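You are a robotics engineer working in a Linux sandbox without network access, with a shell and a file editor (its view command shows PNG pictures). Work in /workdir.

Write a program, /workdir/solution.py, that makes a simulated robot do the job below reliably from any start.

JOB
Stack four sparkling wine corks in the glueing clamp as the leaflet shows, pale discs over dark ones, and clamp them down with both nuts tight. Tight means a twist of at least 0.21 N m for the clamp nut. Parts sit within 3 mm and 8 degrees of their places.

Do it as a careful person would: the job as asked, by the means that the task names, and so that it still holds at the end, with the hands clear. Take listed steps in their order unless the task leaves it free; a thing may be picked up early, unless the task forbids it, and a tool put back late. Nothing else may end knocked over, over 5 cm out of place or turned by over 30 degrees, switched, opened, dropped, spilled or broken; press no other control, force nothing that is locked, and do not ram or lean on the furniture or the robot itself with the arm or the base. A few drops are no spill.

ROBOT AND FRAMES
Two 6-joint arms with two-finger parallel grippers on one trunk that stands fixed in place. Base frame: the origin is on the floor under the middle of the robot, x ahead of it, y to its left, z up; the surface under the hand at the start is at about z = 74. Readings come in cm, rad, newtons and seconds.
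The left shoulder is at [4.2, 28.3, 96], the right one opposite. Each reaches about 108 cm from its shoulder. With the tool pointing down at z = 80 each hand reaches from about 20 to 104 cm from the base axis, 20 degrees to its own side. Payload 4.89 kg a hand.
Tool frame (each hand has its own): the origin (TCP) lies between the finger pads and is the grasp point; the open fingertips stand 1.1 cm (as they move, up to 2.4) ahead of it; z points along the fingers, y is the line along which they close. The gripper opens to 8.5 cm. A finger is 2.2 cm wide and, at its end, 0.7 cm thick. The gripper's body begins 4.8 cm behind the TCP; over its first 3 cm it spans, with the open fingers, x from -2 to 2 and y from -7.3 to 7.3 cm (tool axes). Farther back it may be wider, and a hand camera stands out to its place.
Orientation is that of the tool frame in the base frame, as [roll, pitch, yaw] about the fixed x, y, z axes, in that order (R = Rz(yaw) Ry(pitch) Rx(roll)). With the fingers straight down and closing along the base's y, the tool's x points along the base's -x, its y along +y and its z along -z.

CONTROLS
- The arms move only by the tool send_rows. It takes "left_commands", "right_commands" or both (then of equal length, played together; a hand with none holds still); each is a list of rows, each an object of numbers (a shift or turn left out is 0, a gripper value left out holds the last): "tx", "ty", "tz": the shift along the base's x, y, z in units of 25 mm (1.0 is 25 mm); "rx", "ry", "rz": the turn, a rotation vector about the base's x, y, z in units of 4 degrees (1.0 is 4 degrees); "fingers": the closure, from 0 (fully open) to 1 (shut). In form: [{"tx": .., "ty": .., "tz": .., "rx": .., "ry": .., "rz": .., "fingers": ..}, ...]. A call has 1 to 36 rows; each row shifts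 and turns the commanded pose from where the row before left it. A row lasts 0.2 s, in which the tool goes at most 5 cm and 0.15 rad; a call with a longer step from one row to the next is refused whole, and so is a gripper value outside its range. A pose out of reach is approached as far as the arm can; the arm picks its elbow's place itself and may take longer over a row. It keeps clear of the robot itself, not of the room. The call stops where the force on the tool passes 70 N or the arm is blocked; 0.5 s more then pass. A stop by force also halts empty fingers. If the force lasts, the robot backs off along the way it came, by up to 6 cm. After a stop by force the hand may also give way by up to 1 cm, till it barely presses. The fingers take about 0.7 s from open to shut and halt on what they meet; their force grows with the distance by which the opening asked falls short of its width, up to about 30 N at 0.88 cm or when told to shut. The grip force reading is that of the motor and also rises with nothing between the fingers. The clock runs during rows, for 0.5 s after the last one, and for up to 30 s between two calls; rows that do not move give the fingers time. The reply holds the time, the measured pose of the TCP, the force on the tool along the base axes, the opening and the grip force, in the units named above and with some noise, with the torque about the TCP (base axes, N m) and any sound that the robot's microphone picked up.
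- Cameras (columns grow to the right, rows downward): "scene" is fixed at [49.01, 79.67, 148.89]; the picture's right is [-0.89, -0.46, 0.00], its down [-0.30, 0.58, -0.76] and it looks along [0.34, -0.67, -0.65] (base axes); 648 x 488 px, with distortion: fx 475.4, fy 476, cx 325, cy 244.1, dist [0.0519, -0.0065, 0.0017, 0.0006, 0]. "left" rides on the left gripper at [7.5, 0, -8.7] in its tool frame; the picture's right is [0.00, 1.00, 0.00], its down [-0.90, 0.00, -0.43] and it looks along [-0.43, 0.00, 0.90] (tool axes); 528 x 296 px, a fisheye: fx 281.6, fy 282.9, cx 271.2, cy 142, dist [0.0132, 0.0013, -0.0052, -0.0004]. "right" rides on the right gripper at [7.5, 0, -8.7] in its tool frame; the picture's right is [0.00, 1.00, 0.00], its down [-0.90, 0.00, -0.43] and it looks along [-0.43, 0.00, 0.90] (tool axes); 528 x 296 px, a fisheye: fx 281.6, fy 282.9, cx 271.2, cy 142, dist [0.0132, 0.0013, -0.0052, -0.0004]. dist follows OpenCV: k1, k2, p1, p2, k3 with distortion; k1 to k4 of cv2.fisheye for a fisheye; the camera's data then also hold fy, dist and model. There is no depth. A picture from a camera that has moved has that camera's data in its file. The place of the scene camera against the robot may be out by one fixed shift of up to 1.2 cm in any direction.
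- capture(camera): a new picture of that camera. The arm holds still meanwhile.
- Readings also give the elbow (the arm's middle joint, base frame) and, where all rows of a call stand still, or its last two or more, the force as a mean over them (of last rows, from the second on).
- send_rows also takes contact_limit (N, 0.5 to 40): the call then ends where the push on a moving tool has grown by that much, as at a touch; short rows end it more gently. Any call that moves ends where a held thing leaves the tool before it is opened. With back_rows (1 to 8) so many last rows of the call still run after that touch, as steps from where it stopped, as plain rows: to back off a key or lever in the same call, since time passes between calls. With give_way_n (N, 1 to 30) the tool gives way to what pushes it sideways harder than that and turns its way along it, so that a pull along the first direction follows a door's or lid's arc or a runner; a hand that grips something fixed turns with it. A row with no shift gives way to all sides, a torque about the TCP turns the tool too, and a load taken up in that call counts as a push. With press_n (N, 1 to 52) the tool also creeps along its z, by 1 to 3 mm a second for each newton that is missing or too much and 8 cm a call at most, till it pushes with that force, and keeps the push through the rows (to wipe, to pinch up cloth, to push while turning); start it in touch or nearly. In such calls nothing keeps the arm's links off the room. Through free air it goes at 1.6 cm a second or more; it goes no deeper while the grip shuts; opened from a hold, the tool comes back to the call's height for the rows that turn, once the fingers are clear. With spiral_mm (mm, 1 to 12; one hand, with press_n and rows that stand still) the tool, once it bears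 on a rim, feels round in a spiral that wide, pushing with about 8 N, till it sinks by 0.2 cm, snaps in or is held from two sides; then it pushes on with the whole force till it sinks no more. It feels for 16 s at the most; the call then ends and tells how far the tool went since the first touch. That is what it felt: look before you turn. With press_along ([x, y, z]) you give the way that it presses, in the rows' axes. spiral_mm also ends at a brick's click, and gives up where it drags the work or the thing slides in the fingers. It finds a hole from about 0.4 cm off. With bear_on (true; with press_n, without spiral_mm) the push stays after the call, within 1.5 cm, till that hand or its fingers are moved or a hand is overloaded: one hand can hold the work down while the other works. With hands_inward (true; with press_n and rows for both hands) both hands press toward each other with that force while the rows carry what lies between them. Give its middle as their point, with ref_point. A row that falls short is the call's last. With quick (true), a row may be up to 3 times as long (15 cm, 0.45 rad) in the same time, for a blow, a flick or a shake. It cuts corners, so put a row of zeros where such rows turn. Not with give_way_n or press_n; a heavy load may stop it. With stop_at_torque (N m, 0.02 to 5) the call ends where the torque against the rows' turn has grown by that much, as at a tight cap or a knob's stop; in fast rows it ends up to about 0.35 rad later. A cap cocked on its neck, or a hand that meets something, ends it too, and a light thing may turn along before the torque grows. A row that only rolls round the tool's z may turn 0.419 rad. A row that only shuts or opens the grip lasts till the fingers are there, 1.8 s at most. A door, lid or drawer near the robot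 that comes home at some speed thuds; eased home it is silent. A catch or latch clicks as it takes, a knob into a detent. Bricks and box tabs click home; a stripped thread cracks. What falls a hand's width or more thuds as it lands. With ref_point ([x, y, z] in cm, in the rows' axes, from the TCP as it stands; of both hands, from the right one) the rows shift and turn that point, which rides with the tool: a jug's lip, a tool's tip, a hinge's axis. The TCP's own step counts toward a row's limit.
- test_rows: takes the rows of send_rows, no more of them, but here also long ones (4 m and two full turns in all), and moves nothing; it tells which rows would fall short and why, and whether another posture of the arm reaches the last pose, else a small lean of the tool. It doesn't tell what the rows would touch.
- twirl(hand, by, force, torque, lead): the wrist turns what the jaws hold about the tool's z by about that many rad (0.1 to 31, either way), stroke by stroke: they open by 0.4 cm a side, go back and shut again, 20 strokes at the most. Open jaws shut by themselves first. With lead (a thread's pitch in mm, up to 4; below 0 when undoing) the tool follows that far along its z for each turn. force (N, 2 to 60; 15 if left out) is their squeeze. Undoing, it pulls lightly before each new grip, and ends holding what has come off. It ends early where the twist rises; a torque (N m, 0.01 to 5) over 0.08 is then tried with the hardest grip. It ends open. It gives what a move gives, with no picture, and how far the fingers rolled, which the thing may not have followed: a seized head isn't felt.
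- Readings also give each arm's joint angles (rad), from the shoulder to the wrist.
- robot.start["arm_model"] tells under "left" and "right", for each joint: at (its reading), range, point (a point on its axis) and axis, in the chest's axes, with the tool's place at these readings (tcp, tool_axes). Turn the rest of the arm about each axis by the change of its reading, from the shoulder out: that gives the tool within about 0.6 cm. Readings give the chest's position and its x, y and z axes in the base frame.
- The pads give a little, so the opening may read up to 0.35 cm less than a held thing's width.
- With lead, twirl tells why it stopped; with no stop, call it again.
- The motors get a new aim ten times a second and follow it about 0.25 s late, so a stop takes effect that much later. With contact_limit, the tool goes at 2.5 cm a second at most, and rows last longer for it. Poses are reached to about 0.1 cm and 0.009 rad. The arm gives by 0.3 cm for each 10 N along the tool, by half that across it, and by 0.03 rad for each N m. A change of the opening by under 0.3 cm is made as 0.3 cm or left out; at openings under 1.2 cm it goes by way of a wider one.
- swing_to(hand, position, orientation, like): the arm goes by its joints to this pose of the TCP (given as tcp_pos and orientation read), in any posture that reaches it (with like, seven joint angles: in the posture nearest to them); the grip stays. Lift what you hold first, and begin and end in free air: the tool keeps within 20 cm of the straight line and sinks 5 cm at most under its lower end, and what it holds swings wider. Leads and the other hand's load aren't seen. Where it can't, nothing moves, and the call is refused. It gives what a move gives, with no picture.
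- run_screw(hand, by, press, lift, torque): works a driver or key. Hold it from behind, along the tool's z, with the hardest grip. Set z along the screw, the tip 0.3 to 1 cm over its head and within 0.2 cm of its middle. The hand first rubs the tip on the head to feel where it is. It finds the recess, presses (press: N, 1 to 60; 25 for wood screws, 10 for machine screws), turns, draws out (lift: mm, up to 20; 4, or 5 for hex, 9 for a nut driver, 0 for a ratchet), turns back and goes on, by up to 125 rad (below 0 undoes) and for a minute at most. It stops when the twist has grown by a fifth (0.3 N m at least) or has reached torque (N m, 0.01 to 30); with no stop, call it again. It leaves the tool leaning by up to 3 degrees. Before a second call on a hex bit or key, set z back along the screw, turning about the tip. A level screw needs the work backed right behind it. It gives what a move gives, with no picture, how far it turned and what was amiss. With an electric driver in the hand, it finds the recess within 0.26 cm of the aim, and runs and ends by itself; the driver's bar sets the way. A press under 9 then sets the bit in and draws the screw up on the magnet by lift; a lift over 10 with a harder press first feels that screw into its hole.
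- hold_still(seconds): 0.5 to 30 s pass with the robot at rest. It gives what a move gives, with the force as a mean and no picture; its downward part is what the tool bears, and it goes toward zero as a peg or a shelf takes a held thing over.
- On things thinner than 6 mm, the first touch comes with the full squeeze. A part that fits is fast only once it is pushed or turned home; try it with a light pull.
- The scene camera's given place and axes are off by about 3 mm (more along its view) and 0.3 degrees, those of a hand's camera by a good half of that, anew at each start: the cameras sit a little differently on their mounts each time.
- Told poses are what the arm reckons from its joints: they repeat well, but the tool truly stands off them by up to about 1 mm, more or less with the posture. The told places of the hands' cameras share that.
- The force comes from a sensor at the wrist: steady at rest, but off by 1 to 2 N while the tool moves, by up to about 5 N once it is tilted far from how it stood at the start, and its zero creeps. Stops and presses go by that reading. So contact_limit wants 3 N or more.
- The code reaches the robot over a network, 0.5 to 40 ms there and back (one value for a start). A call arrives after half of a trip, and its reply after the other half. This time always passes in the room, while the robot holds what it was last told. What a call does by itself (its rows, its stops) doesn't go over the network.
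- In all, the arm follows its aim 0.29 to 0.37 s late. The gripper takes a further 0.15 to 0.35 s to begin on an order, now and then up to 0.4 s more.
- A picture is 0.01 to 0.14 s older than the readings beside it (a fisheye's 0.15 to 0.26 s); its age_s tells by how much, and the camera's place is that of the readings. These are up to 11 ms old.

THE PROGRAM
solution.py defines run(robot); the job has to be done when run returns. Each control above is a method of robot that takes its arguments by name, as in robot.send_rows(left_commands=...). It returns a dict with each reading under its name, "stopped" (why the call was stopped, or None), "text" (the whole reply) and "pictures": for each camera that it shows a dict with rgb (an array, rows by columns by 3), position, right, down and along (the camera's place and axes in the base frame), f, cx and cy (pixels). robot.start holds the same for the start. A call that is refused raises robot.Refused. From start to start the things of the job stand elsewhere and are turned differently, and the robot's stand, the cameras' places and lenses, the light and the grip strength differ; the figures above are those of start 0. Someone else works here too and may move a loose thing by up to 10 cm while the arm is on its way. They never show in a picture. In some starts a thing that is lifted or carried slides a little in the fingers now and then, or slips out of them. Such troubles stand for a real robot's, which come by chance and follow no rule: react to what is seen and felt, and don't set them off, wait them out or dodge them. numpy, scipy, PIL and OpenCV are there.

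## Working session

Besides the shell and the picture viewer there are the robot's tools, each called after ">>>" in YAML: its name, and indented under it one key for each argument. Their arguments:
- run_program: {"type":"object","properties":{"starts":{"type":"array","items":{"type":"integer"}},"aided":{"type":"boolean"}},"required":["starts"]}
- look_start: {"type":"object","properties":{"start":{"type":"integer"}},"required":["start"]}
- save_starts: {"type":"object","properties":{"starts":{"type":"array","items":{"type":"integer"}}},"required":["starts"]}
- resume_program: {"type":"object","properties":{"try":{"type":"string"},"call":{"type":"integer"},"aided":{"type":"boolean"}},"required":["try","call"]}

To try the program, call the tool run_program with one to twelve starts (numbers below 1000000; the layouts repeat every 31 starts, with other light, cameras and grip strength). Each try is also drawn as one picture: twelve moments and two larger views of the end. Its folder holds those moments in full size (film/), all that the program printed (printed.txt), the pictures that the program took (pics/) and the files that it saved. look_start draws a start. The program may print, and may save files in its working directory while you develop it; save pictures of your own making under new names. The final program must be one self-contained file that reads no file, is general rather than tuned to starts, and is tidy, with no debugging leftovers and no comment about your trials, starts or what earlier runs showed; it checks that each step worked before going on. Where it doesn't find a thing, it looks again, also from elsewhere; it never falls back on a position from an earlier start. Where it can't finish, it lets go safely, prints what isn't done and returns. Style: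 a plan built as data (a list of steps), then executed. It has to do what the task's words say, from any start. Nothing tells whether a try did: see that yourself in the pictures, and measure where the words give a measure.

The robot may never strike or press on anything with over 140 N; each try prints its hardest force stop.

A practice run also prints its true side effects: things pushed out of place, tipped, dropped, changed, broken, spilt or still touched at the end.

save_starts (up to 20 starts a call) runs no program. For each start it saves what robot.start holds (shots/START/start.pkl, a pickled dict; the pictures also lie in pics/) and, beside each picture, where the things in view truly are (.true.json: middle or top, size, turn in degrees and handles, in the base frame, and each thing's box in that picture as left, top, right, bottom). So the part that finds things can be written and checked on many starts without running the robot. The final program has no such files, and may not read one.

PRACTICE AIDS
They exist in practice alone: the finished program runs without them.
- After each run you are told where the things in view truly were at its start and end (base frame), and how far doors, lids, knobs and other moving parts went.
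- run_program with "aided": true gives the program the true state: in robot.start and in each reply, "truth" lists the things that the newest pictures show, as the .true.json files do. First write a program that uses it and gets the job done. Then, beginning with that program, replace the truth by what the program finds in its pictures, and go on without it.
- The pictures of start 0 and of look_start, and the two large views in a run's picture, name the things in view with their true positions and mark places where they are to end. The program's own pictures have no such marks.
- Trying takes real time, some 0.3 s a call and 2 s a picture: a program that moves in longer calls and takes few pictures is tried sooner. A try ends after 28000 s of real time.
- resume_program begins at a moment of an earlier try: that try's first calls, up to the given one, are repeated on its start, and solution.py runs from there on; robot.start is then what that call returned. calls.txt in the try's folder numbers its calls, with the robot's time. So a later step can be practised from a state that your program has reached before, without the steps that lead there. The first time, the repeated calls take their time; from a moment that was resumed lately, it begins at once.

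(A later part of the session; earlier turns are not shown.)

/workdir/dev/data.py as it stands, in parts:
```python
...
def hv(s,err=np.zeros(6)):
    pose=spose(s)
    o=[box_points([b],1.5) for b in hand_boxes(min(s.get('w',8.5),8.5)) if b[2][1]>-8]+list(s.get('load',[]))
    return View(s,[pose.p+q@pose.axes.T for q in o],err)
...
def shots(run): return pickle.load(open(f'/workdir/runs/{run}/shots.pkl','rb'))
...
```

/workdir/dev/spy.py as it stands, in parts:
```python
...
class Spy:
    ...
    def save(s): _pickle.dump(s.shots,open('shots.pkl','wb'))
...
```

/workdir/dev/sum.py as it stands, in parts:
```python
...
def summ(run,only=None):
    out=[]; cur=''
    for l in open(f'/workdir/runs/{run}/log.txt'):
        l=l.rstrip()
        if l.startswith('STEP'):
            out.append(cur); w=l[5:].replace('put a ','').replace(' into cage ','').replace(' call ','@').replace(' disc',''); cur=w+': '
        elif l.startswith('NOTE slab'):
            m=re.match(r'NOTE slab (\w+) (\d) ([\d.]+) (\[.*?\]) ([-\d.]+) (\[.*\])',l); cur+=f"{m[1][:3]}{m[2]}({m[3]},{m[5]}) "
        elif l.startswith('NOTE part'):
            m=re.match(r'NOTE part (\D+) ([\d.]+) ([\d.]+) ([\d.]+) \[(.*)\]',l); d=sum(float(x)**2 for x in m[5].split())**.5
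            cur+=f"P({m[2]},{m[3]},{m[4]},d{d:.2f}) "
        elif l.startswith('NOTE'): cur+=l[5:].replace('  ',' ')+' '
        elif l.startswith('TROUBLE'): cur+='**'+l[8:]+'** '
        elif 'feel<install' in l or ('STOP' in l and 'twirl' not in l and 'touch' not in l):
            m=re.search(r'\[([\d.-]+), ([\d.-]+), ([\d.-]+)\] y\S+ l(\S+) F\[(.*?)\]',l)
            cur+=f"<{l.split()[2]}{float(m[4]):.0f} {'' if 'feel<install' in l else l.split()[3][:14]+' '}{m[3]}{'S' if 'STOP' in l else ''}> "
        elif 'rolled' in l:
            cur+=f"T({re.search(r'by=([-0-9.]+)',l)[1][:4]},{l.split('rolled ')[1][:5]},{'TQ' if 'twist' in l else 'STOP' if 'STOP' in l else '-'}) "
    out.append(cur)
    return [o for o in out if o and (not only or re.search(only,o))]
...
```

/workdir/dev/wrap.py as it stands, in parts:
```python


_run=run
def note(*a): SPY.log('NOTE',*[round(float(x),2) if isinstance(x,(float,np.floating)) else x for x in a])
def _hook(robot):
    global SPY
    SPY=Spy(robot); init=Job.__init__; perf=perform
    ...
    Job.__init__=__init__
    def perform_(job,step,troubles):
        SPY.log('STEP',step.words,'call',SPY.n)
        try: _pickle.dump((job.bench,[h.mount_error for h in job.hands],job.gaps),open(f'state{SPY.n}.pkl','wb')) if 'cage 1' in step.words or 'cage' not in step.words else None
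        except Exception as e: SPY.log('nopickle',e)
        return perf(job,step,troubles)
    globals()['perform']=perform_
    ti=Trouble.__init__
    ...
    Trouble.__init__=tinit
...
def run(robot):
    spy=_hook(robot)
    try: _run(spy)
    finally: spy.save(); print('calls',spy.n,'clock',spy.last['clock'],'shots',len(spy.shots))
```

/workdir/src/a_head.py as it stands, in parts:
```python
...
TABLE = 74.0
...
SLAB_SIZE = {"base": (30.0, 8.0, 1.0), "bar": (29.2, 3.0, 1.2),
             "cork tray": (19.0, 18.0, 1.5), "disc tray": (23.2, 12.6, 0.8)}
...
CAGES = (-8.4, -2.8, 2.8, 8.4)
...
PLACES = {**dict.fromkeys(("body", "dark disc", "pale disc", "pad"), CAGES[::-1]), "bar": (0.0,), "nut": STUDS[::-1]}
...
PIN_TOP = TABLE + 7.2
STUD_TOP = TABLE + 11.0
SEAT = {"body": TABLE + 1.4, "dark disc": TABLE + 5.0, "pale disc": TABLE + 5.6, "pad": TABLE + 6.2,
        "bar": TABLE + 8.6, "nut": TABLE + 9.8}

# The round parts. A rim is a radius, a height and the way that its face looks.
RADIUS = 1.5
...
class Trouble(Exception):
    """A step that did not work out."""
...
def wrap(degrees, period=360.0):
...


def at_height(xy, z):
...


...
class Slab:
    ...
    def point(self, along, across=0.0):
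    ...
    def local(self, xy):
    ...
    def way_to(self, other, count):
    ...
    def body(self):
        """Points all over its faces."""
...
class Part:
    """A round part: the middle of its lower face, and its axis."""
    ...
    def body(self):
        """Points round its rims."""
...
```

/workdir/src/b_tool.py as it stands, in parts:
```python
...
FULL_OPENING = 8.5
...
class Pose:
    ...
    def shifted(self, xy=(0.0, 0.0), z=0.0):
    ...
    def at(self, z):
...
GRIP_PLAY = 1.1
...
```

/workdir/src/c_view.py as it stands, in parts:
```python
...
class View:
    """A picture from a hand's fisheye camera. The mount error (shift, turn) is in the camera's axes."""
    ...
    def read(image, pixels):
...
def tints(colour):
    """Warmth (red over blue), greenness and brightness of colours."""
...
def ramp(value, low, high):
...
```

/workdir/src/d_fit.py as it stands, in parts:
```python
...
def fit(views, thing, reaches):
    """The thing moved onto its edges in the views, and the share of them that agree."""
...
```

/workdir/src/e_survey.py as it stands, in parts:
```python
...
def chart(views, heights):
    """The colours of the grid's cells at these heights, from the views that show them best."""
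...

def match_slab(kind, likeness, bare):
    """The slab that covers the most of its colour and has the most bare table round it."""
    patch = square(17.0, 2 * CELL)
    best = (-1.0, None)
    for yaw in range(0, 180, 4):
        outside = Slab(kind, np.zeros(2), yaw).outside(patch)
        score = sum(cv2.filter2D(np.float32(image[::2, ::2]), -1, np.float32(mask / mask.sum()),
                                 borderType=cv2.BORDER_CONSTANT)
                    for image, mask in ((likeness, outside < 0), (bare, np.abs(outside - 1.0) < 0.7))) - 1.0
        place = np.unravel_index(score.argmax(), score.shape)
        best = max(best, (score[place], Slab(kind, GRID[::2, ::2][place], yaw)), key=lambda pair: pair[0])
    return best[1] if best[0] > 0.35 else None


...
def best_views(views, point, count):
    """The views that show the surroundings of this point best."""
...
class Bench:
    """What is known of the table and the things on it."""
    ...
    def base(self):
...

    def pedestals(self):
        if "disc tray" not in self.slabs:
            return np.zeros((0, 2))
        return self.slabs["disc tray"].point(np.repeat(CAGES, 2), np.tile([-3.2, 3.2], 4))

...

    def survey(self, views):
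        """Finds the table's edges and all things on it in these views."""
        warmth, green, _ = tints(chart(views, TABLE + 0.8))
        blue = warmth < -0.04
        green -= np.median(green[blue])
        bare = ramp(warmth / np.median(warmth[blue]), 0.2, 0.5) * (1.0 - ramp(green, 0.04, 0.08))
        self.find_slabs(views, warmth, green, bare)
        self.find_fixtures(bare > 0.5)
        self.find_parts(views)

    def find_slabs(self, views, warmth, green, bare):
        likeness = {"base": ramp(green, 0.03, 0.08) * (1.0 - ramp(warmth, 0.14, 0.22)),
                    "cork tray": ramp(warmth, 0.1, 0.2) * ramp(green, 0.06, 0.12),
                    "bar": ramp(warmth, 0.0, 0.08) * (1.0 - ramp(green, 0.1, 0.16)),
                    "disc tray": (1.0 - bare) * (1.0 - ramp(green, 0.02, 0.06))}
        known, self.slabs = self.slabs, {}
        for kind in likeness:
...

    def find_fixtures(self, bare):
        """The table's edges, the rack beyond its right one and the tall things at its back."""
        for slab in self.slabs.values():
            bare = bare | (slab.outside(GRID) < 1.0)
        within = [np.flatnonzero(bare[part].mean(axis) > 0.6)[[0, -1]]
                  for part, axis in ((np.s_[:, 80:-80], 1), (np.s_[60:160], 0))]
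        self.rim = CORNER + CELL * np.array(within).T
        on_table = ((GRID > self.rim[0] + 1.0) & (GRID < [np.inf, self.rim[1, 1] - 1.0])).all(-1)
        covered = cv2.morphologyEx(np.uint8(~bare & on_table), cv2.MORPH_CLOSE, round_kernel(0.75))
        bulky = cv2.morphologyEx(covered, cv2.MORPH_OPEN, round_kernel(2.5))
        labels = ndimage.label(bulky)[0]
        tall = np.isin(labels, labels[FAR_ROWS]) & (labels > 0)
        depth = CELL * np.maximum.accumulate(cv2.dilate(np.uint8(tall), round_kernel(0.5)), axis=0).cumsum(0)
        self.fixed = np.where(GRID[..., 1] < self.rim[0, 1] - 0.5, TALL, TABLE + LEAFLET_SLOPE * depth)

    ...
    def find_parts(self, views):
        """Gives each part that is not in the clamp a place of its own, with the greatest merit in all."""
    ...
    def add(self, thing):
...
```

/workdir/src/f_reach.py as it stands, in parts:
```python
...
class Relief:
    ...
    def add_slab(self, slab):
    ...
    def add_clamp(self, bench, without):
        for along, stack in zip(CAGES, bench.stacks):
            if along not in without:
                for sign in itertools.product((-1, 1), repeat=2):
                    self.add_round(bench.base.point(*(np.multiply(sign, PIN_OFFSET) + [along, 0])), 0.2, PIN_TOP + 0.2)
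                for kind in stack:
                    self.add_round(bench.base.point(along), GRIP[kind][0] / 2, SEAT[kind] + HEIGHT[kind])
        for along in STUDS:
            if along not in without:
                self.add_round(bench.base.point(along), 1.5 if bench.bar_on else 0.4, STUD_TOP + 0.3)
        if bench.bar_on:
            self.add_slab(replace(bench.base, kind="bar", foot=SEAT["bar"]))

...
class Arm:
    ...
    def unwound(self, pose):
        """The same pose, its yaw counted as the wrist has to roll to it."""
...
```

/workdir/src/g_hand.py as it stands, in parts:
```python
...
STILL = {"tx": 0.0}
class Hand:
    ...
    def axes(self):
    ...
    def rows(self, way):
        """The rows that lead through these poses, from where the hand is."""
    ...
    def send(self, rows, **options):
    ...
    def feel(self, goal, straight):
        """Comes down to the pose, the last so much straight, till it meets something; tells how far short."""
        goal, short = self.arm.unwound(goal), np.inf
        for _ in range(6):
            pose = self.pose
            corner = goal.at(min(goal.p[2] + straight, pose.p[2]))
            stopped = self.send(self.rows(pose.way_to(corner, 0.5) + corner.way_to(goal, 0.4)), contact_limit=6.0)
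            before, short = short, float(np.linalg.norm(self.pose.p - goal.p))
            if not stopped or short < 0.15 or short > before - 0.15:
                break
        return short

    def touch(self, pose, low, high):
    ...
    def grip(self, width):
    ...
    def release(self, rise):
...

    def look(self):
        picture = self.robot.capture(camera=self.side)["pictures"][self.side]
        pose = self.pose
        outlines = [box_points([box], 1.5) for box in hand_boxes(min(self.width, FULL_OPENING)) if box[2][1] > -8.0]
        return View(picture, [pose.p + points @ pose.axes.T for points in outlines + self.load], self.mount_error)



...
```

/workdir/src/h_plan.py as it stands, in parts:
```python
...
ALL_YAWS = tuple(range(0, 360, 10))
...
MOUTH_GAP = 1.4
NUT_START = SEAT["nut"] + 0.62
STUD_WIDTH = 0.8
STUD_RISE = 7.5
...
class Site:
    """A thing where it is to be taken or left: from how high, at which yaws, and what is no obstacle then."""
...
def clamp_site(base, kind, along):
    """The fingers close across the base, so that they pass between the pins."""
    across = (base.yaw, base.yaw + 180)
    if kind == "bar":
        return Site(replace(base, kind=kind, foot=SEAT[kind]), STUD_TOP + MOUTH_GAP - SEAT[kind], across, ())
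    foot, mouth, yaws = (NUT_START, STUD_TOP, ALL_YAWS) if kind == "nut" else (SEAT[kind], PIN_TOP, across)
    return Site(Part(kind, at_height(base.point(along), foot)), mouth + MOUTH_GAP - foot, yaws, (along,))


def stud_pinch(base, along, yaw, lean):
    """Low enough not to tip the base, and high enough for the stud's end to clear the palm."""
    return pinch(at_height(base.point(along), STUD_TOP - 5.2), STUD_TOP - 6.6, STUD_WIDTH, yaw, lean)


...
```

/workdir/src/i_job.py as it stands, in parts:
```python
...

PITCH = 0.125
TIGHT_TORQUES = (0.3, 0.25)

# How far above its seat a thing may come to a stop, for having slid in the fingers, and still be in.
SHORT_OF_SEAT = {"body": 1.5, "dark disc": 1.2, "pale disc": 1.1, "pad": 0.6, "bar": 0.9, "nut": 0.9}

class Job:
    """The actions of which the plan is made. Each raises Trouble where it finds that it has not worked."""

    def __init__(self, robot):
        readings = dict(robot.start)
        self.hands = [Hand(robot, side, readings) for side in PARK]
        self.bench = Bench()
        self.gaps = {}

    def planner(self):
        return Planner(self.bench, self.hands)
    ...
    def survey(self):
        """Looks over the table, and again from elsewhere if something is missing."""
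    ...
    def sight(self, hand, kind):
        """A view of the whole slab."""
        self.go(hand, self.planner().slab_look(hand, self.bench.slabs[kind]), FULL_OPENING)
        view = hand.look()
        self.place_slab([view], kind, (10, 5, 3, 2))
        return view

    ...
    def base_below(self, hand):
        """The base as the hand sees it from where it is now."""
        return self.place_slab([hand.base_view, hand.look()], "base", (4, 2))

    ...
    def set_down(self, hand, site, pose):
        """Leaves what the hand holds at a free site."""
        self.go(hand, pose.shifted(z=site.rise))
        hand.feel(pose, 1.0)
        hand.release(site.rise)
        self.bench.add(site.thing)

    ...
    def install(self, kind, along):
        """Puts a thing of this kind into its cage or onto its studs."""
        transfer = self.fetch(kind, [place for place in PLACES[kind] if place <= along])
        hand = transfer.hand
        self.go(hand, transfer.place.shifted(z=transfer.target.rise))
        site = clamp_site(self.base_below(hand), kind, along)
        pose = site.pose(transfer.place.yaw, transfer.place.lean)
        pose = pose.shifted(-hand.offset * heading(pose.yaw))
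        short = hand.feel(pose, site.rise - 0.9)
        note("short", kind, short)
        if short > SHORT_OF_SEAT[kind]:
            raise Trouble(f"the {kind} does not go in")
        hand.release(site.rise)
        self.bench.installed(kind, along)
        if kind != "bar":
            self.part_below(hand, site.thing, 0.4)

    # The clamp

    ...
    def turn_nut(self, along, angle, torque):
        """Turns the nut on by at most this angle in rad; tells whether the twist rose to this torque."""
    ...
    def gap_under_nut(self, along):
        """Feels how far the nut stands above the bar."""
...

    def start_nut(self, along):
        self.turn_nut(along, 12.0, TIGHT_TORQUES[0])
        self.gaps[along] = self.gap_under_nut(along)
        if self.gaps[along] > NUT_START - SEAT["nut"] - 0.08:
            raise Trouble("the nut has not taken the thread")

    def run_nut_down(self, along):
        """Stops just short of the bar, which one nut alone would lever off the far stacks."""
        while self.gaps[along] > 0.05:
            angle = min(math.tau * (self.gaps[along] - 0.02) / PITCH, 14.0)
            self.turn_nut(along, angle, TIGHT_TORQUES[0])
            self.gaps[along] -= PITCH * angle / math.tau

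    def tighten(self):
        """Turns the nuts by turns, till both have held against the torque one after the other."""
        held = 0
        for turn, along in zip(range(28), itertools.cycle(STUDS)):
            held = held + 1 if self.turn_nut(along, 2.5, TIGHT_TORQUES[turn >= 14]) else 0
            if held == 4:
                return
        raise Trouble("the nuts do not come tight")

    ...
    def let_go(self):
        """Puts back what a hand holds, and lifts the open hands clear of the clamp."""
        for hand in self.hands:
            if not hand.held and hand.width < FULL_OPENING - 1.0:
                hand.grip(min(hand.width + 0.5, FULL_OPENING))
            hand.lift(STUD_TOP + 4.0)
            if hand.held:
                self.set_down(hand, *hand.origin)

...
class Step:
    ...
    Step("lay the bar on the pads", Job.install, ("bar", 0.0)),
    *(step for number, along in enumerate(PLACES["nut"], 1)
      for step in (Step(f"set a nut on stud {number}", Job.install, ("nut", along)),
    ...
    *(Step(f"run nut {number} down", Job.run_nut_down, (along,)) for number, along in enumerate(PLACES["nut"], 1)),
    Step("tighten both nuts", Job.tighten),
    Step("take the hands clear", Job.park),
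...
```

View /workdir/tmp/a.png

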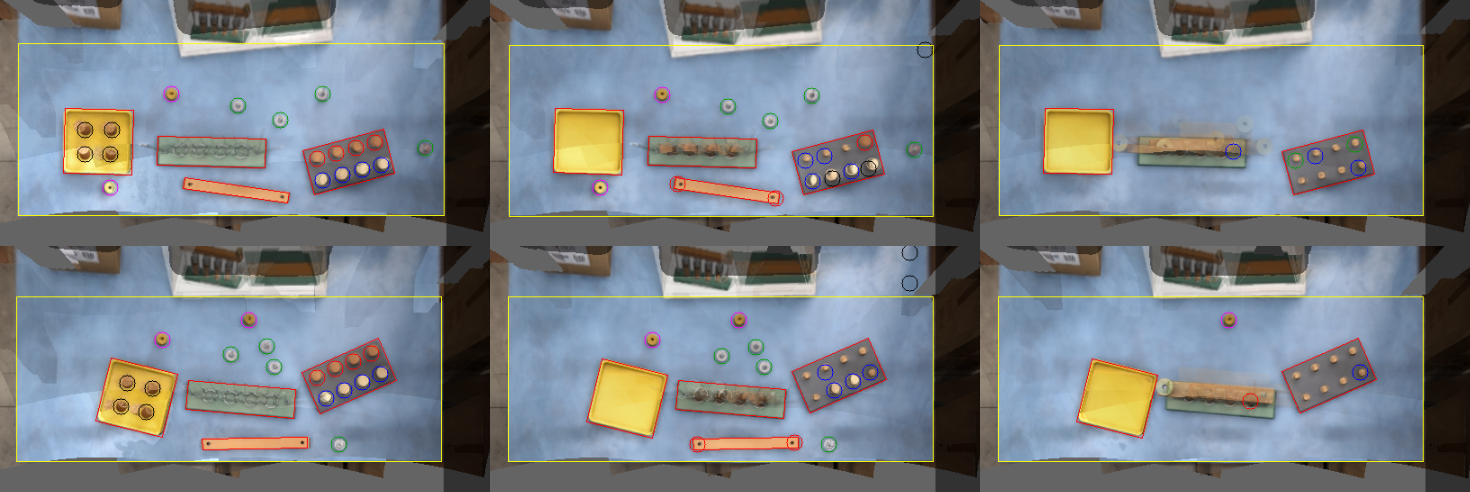

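```bash
cd /workdir && cat > dev/ed.py <<'EOF'
def sub(f,a,b,c=1):
    f='/workdir/src/'+f if '/' not in f else f
    s=open(f).read(); assert a in s,(f,a); open(f,'w').write(s.replace(a,b) if c==0 else s.replace(a,b,c))
def between(f,a,b,new):
    f='/workdir/src/'+f if '/' not in f else f
    s=open(f).read(); i=s.index(a); j=s.index(b,i) if b else len(s); open(f,'w').write(s[:i]+new+s[j:])
EOF
python3 - <<'EOF'
import sys; sys.path.insert(0,'dev')
from ed import *
between('e_survey.py','    def survey(self, views):','    def find_fixtures','''    def survey(self, views):
        """Finds the table's edges and all things on it in these views."""
        likeness, bare = slab_likeness(chart(views, TABLE + 0.8))
        found = {kind: match_slab(kind, likeness[kind], bare) for kind in SLAB_SIZE}
        if self.bar_on:
            likeness = slab_likeness(chart(views, SEAT["nut"]))[0]["bar"]
            bar = match_slab("bar", likeness, 1.0 - likeness)
            found.update(bar=None, base=bar and replace(bar, kind="base"))
        known, self.slabs = self.slabs, {}
        for slab in filter(None, found.values()):
            slab.yaw += 180 * round((known.get(slab.kind, slab).yaw - slab.yaw) / 180)
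            self.add(fit(best_views(views, at_height(slab.xy, TABLE), 3), slab, (6, 3, 2))[0])
        self.find_fixtures(bare > 0.5)
        self.find_parts(views)

''')
sub('e_survey.py','def match_slab(','''def slab_likeness(colours):
    """How much each cell of a chart looks like each of the slabs, and like the bare table."""
    warmth, green, _ = tints(colours)
    blue = warmth < -0.04
    green -= np.median(green[blue])
    bare = ramp(warmth / np.median(warmth[blue]), 0.2, 0.5) * (1.0 - ramp(green, 0.04, 0.08))
    return {"base": ramp(green, 0.03, 0.08) * (1.0 - ramp(warmth, 0.14, 0.22)),
            "bar": ramp(warmth, 0.0, 0.08) * (1.0 - ramp(green, 0.1, 0.16)),
            "cork tray": ramp(warmth, 0.1, 0.2) * ramp(green, 0.06, 0.12),
            "disc tray": (1.0 - bare) * (1.0 - ramp(green, 0.02, 0.06))}, bare


def match_slab(''')
sub('e_survey.py','    def pedestals(self):','''    def mounted(self):
        """The things that are in the clamp."""
        things = [seated(self.base, kind, along) for along, stack in zip(CAGES, self.stacks) for kind in stack]
        return things + [seated(self.base, "bar", 0.0)] * self.bar_on

    def pedestals(self):''')
open('src/a_head.py','a').write('''

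def seated(base, kind, along):
    """A thing of this kind as it sits in the clamp; a nut as it sits at the start of its thread."""
    if kind == "bar":
        return replace(base, kind=kind, foot=SEAT[kind])
    return Part(kind, at_height(base.point(along), NUT_START if kind == "nut" else SEAT[kind]))
''')
sub('a_head.py','"nut": TABLE + 9.8}\n','"nut": TABLE + 9.8}\nNUT_START = SEAT["nut"] + 0.62\n')
sub('h_plan.py','NUT_START = SEAT["nut"] + 0.62\n','')
between('h_plan.py','    across = (base.yaw, base.yaw + 180)','def stud_pinch','''    thing = seated(base, kind, along)
    mouth = STUD_TOP if kind in ("bar", "nut") else PIN_TOP
    return Site(thing, mouth + MOUTH_GAP - thing.foot, ALL_YAWS if kind == "nut" else (base.yaw, base.yaw + 180), (along,))


''')
sub('f_reach.py','self.add_slab(replace(bench.base, kind="bar", foot=SEAT["bar"]))','self.add_slab(seated(bench.base, "bar", 0.0))')
sub('g_hand.py','''    def look(self):
''','''    def look(self, past=()):
        """A view from the hand's camera, which leaves out the hand itself and these things."""
''')
sub('g_hand.py','''        return View(picture, [pose.p + points @ pose.axes.T for points in outlines + self.load], self.mount_error)''',
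'''        own = [pose.p + points @ pose.axes.T for points in outlines + self.load]
        return View(picture, own + [thing.body() for thing in past], self.mount_error)''')
sub('g_hand.py','''        for _ in range(6):
            pose = self.pose
            corner = goal.at(min(goal.p[2] + straight, pose.p[2]))
            stopped = self.send(self.rows(pose.way_to(corner, 0.5) + corner.way_to(goal, 0.4)), contact_limit=6.0)
            before, short = short, float(np.linalg.norm(self.pose.p - goal.p))
            if not stopped or short < 0.15 or short > before - 0.15:
                break
        return short
''','''        corner = goal.at(min(goal.p[2] + straight, self.pose.p[2]))
        self.send(self.rows(self.pose.way_to(corner, 0.5) + corner.way_to(goal, 0.4)), contact_limit=6.0)
        return float(np.linalg.norm(self.pose.p - goal.p))

    def work_in(self, goal):
        """Feels round for the opening and presses on gently; tells how far the hand stays above the pose."""
        self.send([STILL] * 3, press_n=8.0, press_along=[0.0, 0.0, -1.0], spiral_mm=3.5)
        return self.pose.p[2] - goal.p[2]
''')
sub('g_hand.py','goal, short = self.arm.unwound(goal), np.inf','goal = self.arm.unwound(goal)')
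between('i_job.py','# How far above its seat','\n\nclass Job','')
sub('i_job.py','        self.gaps = {}\n','')
sub('i_job.py','''        view = hand.look()
        self.place_slab''','''        view = hand.look(self.bench.mounted())
        self.place_slab''')
sub('i_job.py','[hand.base_view, hand.look()]','[hand.base_view, hand.look(self.bench.mounted())]')
between('i_job.py','        short = hand.feel(pose, site.rise - 0.9)','        hand.release(site.rise)\n        self.bench.installed','''        short = hand.feel(pose, site.rise - 0.9)
        note("short", short)
        if "disc" in kind:
            pose = pose.shifted(z=DISC_DROP)
        if hand.pose.p[2] - pose.p[2] > 0.3:
            short = hand.work_in(pose)
            note("spiral", short, np.array(self.bench.base.local(hand.pose.p[:2])) - self.bench.base.local(pose.p[:2]))
            if short > 0.85:
                raise Trouble(f"the {kind} does not go in")
''')
sub('i_job.py','PITCH = 0.125\n','''# The fingertips reach past a disc and may land on the stack, so that the disc falls the last bit.
DISC_DROP = 0.55
PITCH = 0.125
''')
between('i_job.py','    def start_nut(self, along):','    def tighten(self):','''    def run_nut_down(self, along):
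        """Stops just short of the bar, which one nut alone would lever off the far stacks."""
        for _ in range(7):
            gap = self.gap_under_nut(along)
            if gap < 0.08:
                return
            self.turn_nut(along, min(math.tau * (gap - 0.03) / PITCH, 14.5), TIGHT_TORQUES[0])
        raise Trouble("the nut does not run down its thread")

''')
sub('i_job.py','''            if not hand.held and hand.width < FULL_OPENING - 1.0:
                hand.grip(min(hand.width + 0.5, FULL_OPENING))
''','''            if not hand.held and hand.pose.p[2] < STUD_TOP + 4.0:
                hand.grip(hand.width + GRIP_PLAY)
''')
between('i_job.py','    *(step for number, along in enumerate(PLACES["nut"], 1)','    Step("tighten both','''    *(Step(f"set a nut on stud {number}", Job.install, ("nut", along)) for number, along in enumerate(PLACES["nut"], 1)),
    *(Step(f"run nut {number} down", Job.run_nut_down, (along,)) for number, along in enumerate(PLACES["nut"], 1)),
''')
between('dev/wrap.py',"        try: _pickle.dump((job","        return perf",'''        b=job.bench; thing=lambda t:dict(vars(t))
        STATES[SPY.n]=dict(step=step.words,slabs=[thing(t) for t in b.slabs.values()],parts=[thing(t) for t in b.parts],stacks=copy.deepcopy(b.stacks),bar_on=b.bar_on,nuts_on=list(b.nuts_on),rim=b.rim,fixed=b.fixed,err=[h.mount_error for h in job.hands])
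''')
sub('dev/wrap.py','_run=run\n','_run=run; STATES={}\n')
sub('dev/wrap.py','finally: spy.save();',"finally: spy.save(); _pickle.dump(STATES,open('states.pkl','wb'));")
sub('dev/sum.py',"            out.append(cur); w=","            out.append(cur); w=")
EOF
sh dev/build.sh; cat > tmp/t.py <<'EOF'
import sys; sys.path.insert(0,'dev')
from data import *
for run in('018_start0','018_start1'):
    S=[s for s in shots(run) if 'survey' in s['name']]
    for first in(len(S)-14,len(S)-7):
        V=[hv(s,s['err']) for s in S[first:first+7]]
        b=Bench(); b.bar_on=True; b.stacks=[['body','dark disc','pale disc','pad']]*4; b.nuts_on=[1]; b.survey(V); print(b.slabs.get('base'),b.parts)
EOF
python3 tmp/t.py; sh dev/build.sh dev/spy.py dev/wrap.py
```

```text
Slab(kind='base', xy=array([77.93, 14.91]), yaw=np.float64(88.69759128111684), foot=74.0) []
Slab(kind='base', xy=array([77.83, 15.06]), yaw=np.float64(88.58148253766036), foot=74.0) []
Slab(kind='base', xy=array([77.54,  7.1 ]), yaw=np.float64(85.43975908215643), foot=74.0) [Part(kind='nut', p=array([99.38,  4.88, 74.  ]), axis=array([0., 0., 1.]))]
Slab(kind='base', xy=array([77.39,  7.16]), yaw=np.float64(84.97183115342395), foot=74.0) [Part(kind='nut', p=array([99.38,  4.88, 74.  ]), axis=array([0., 0., 1.]))]
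```

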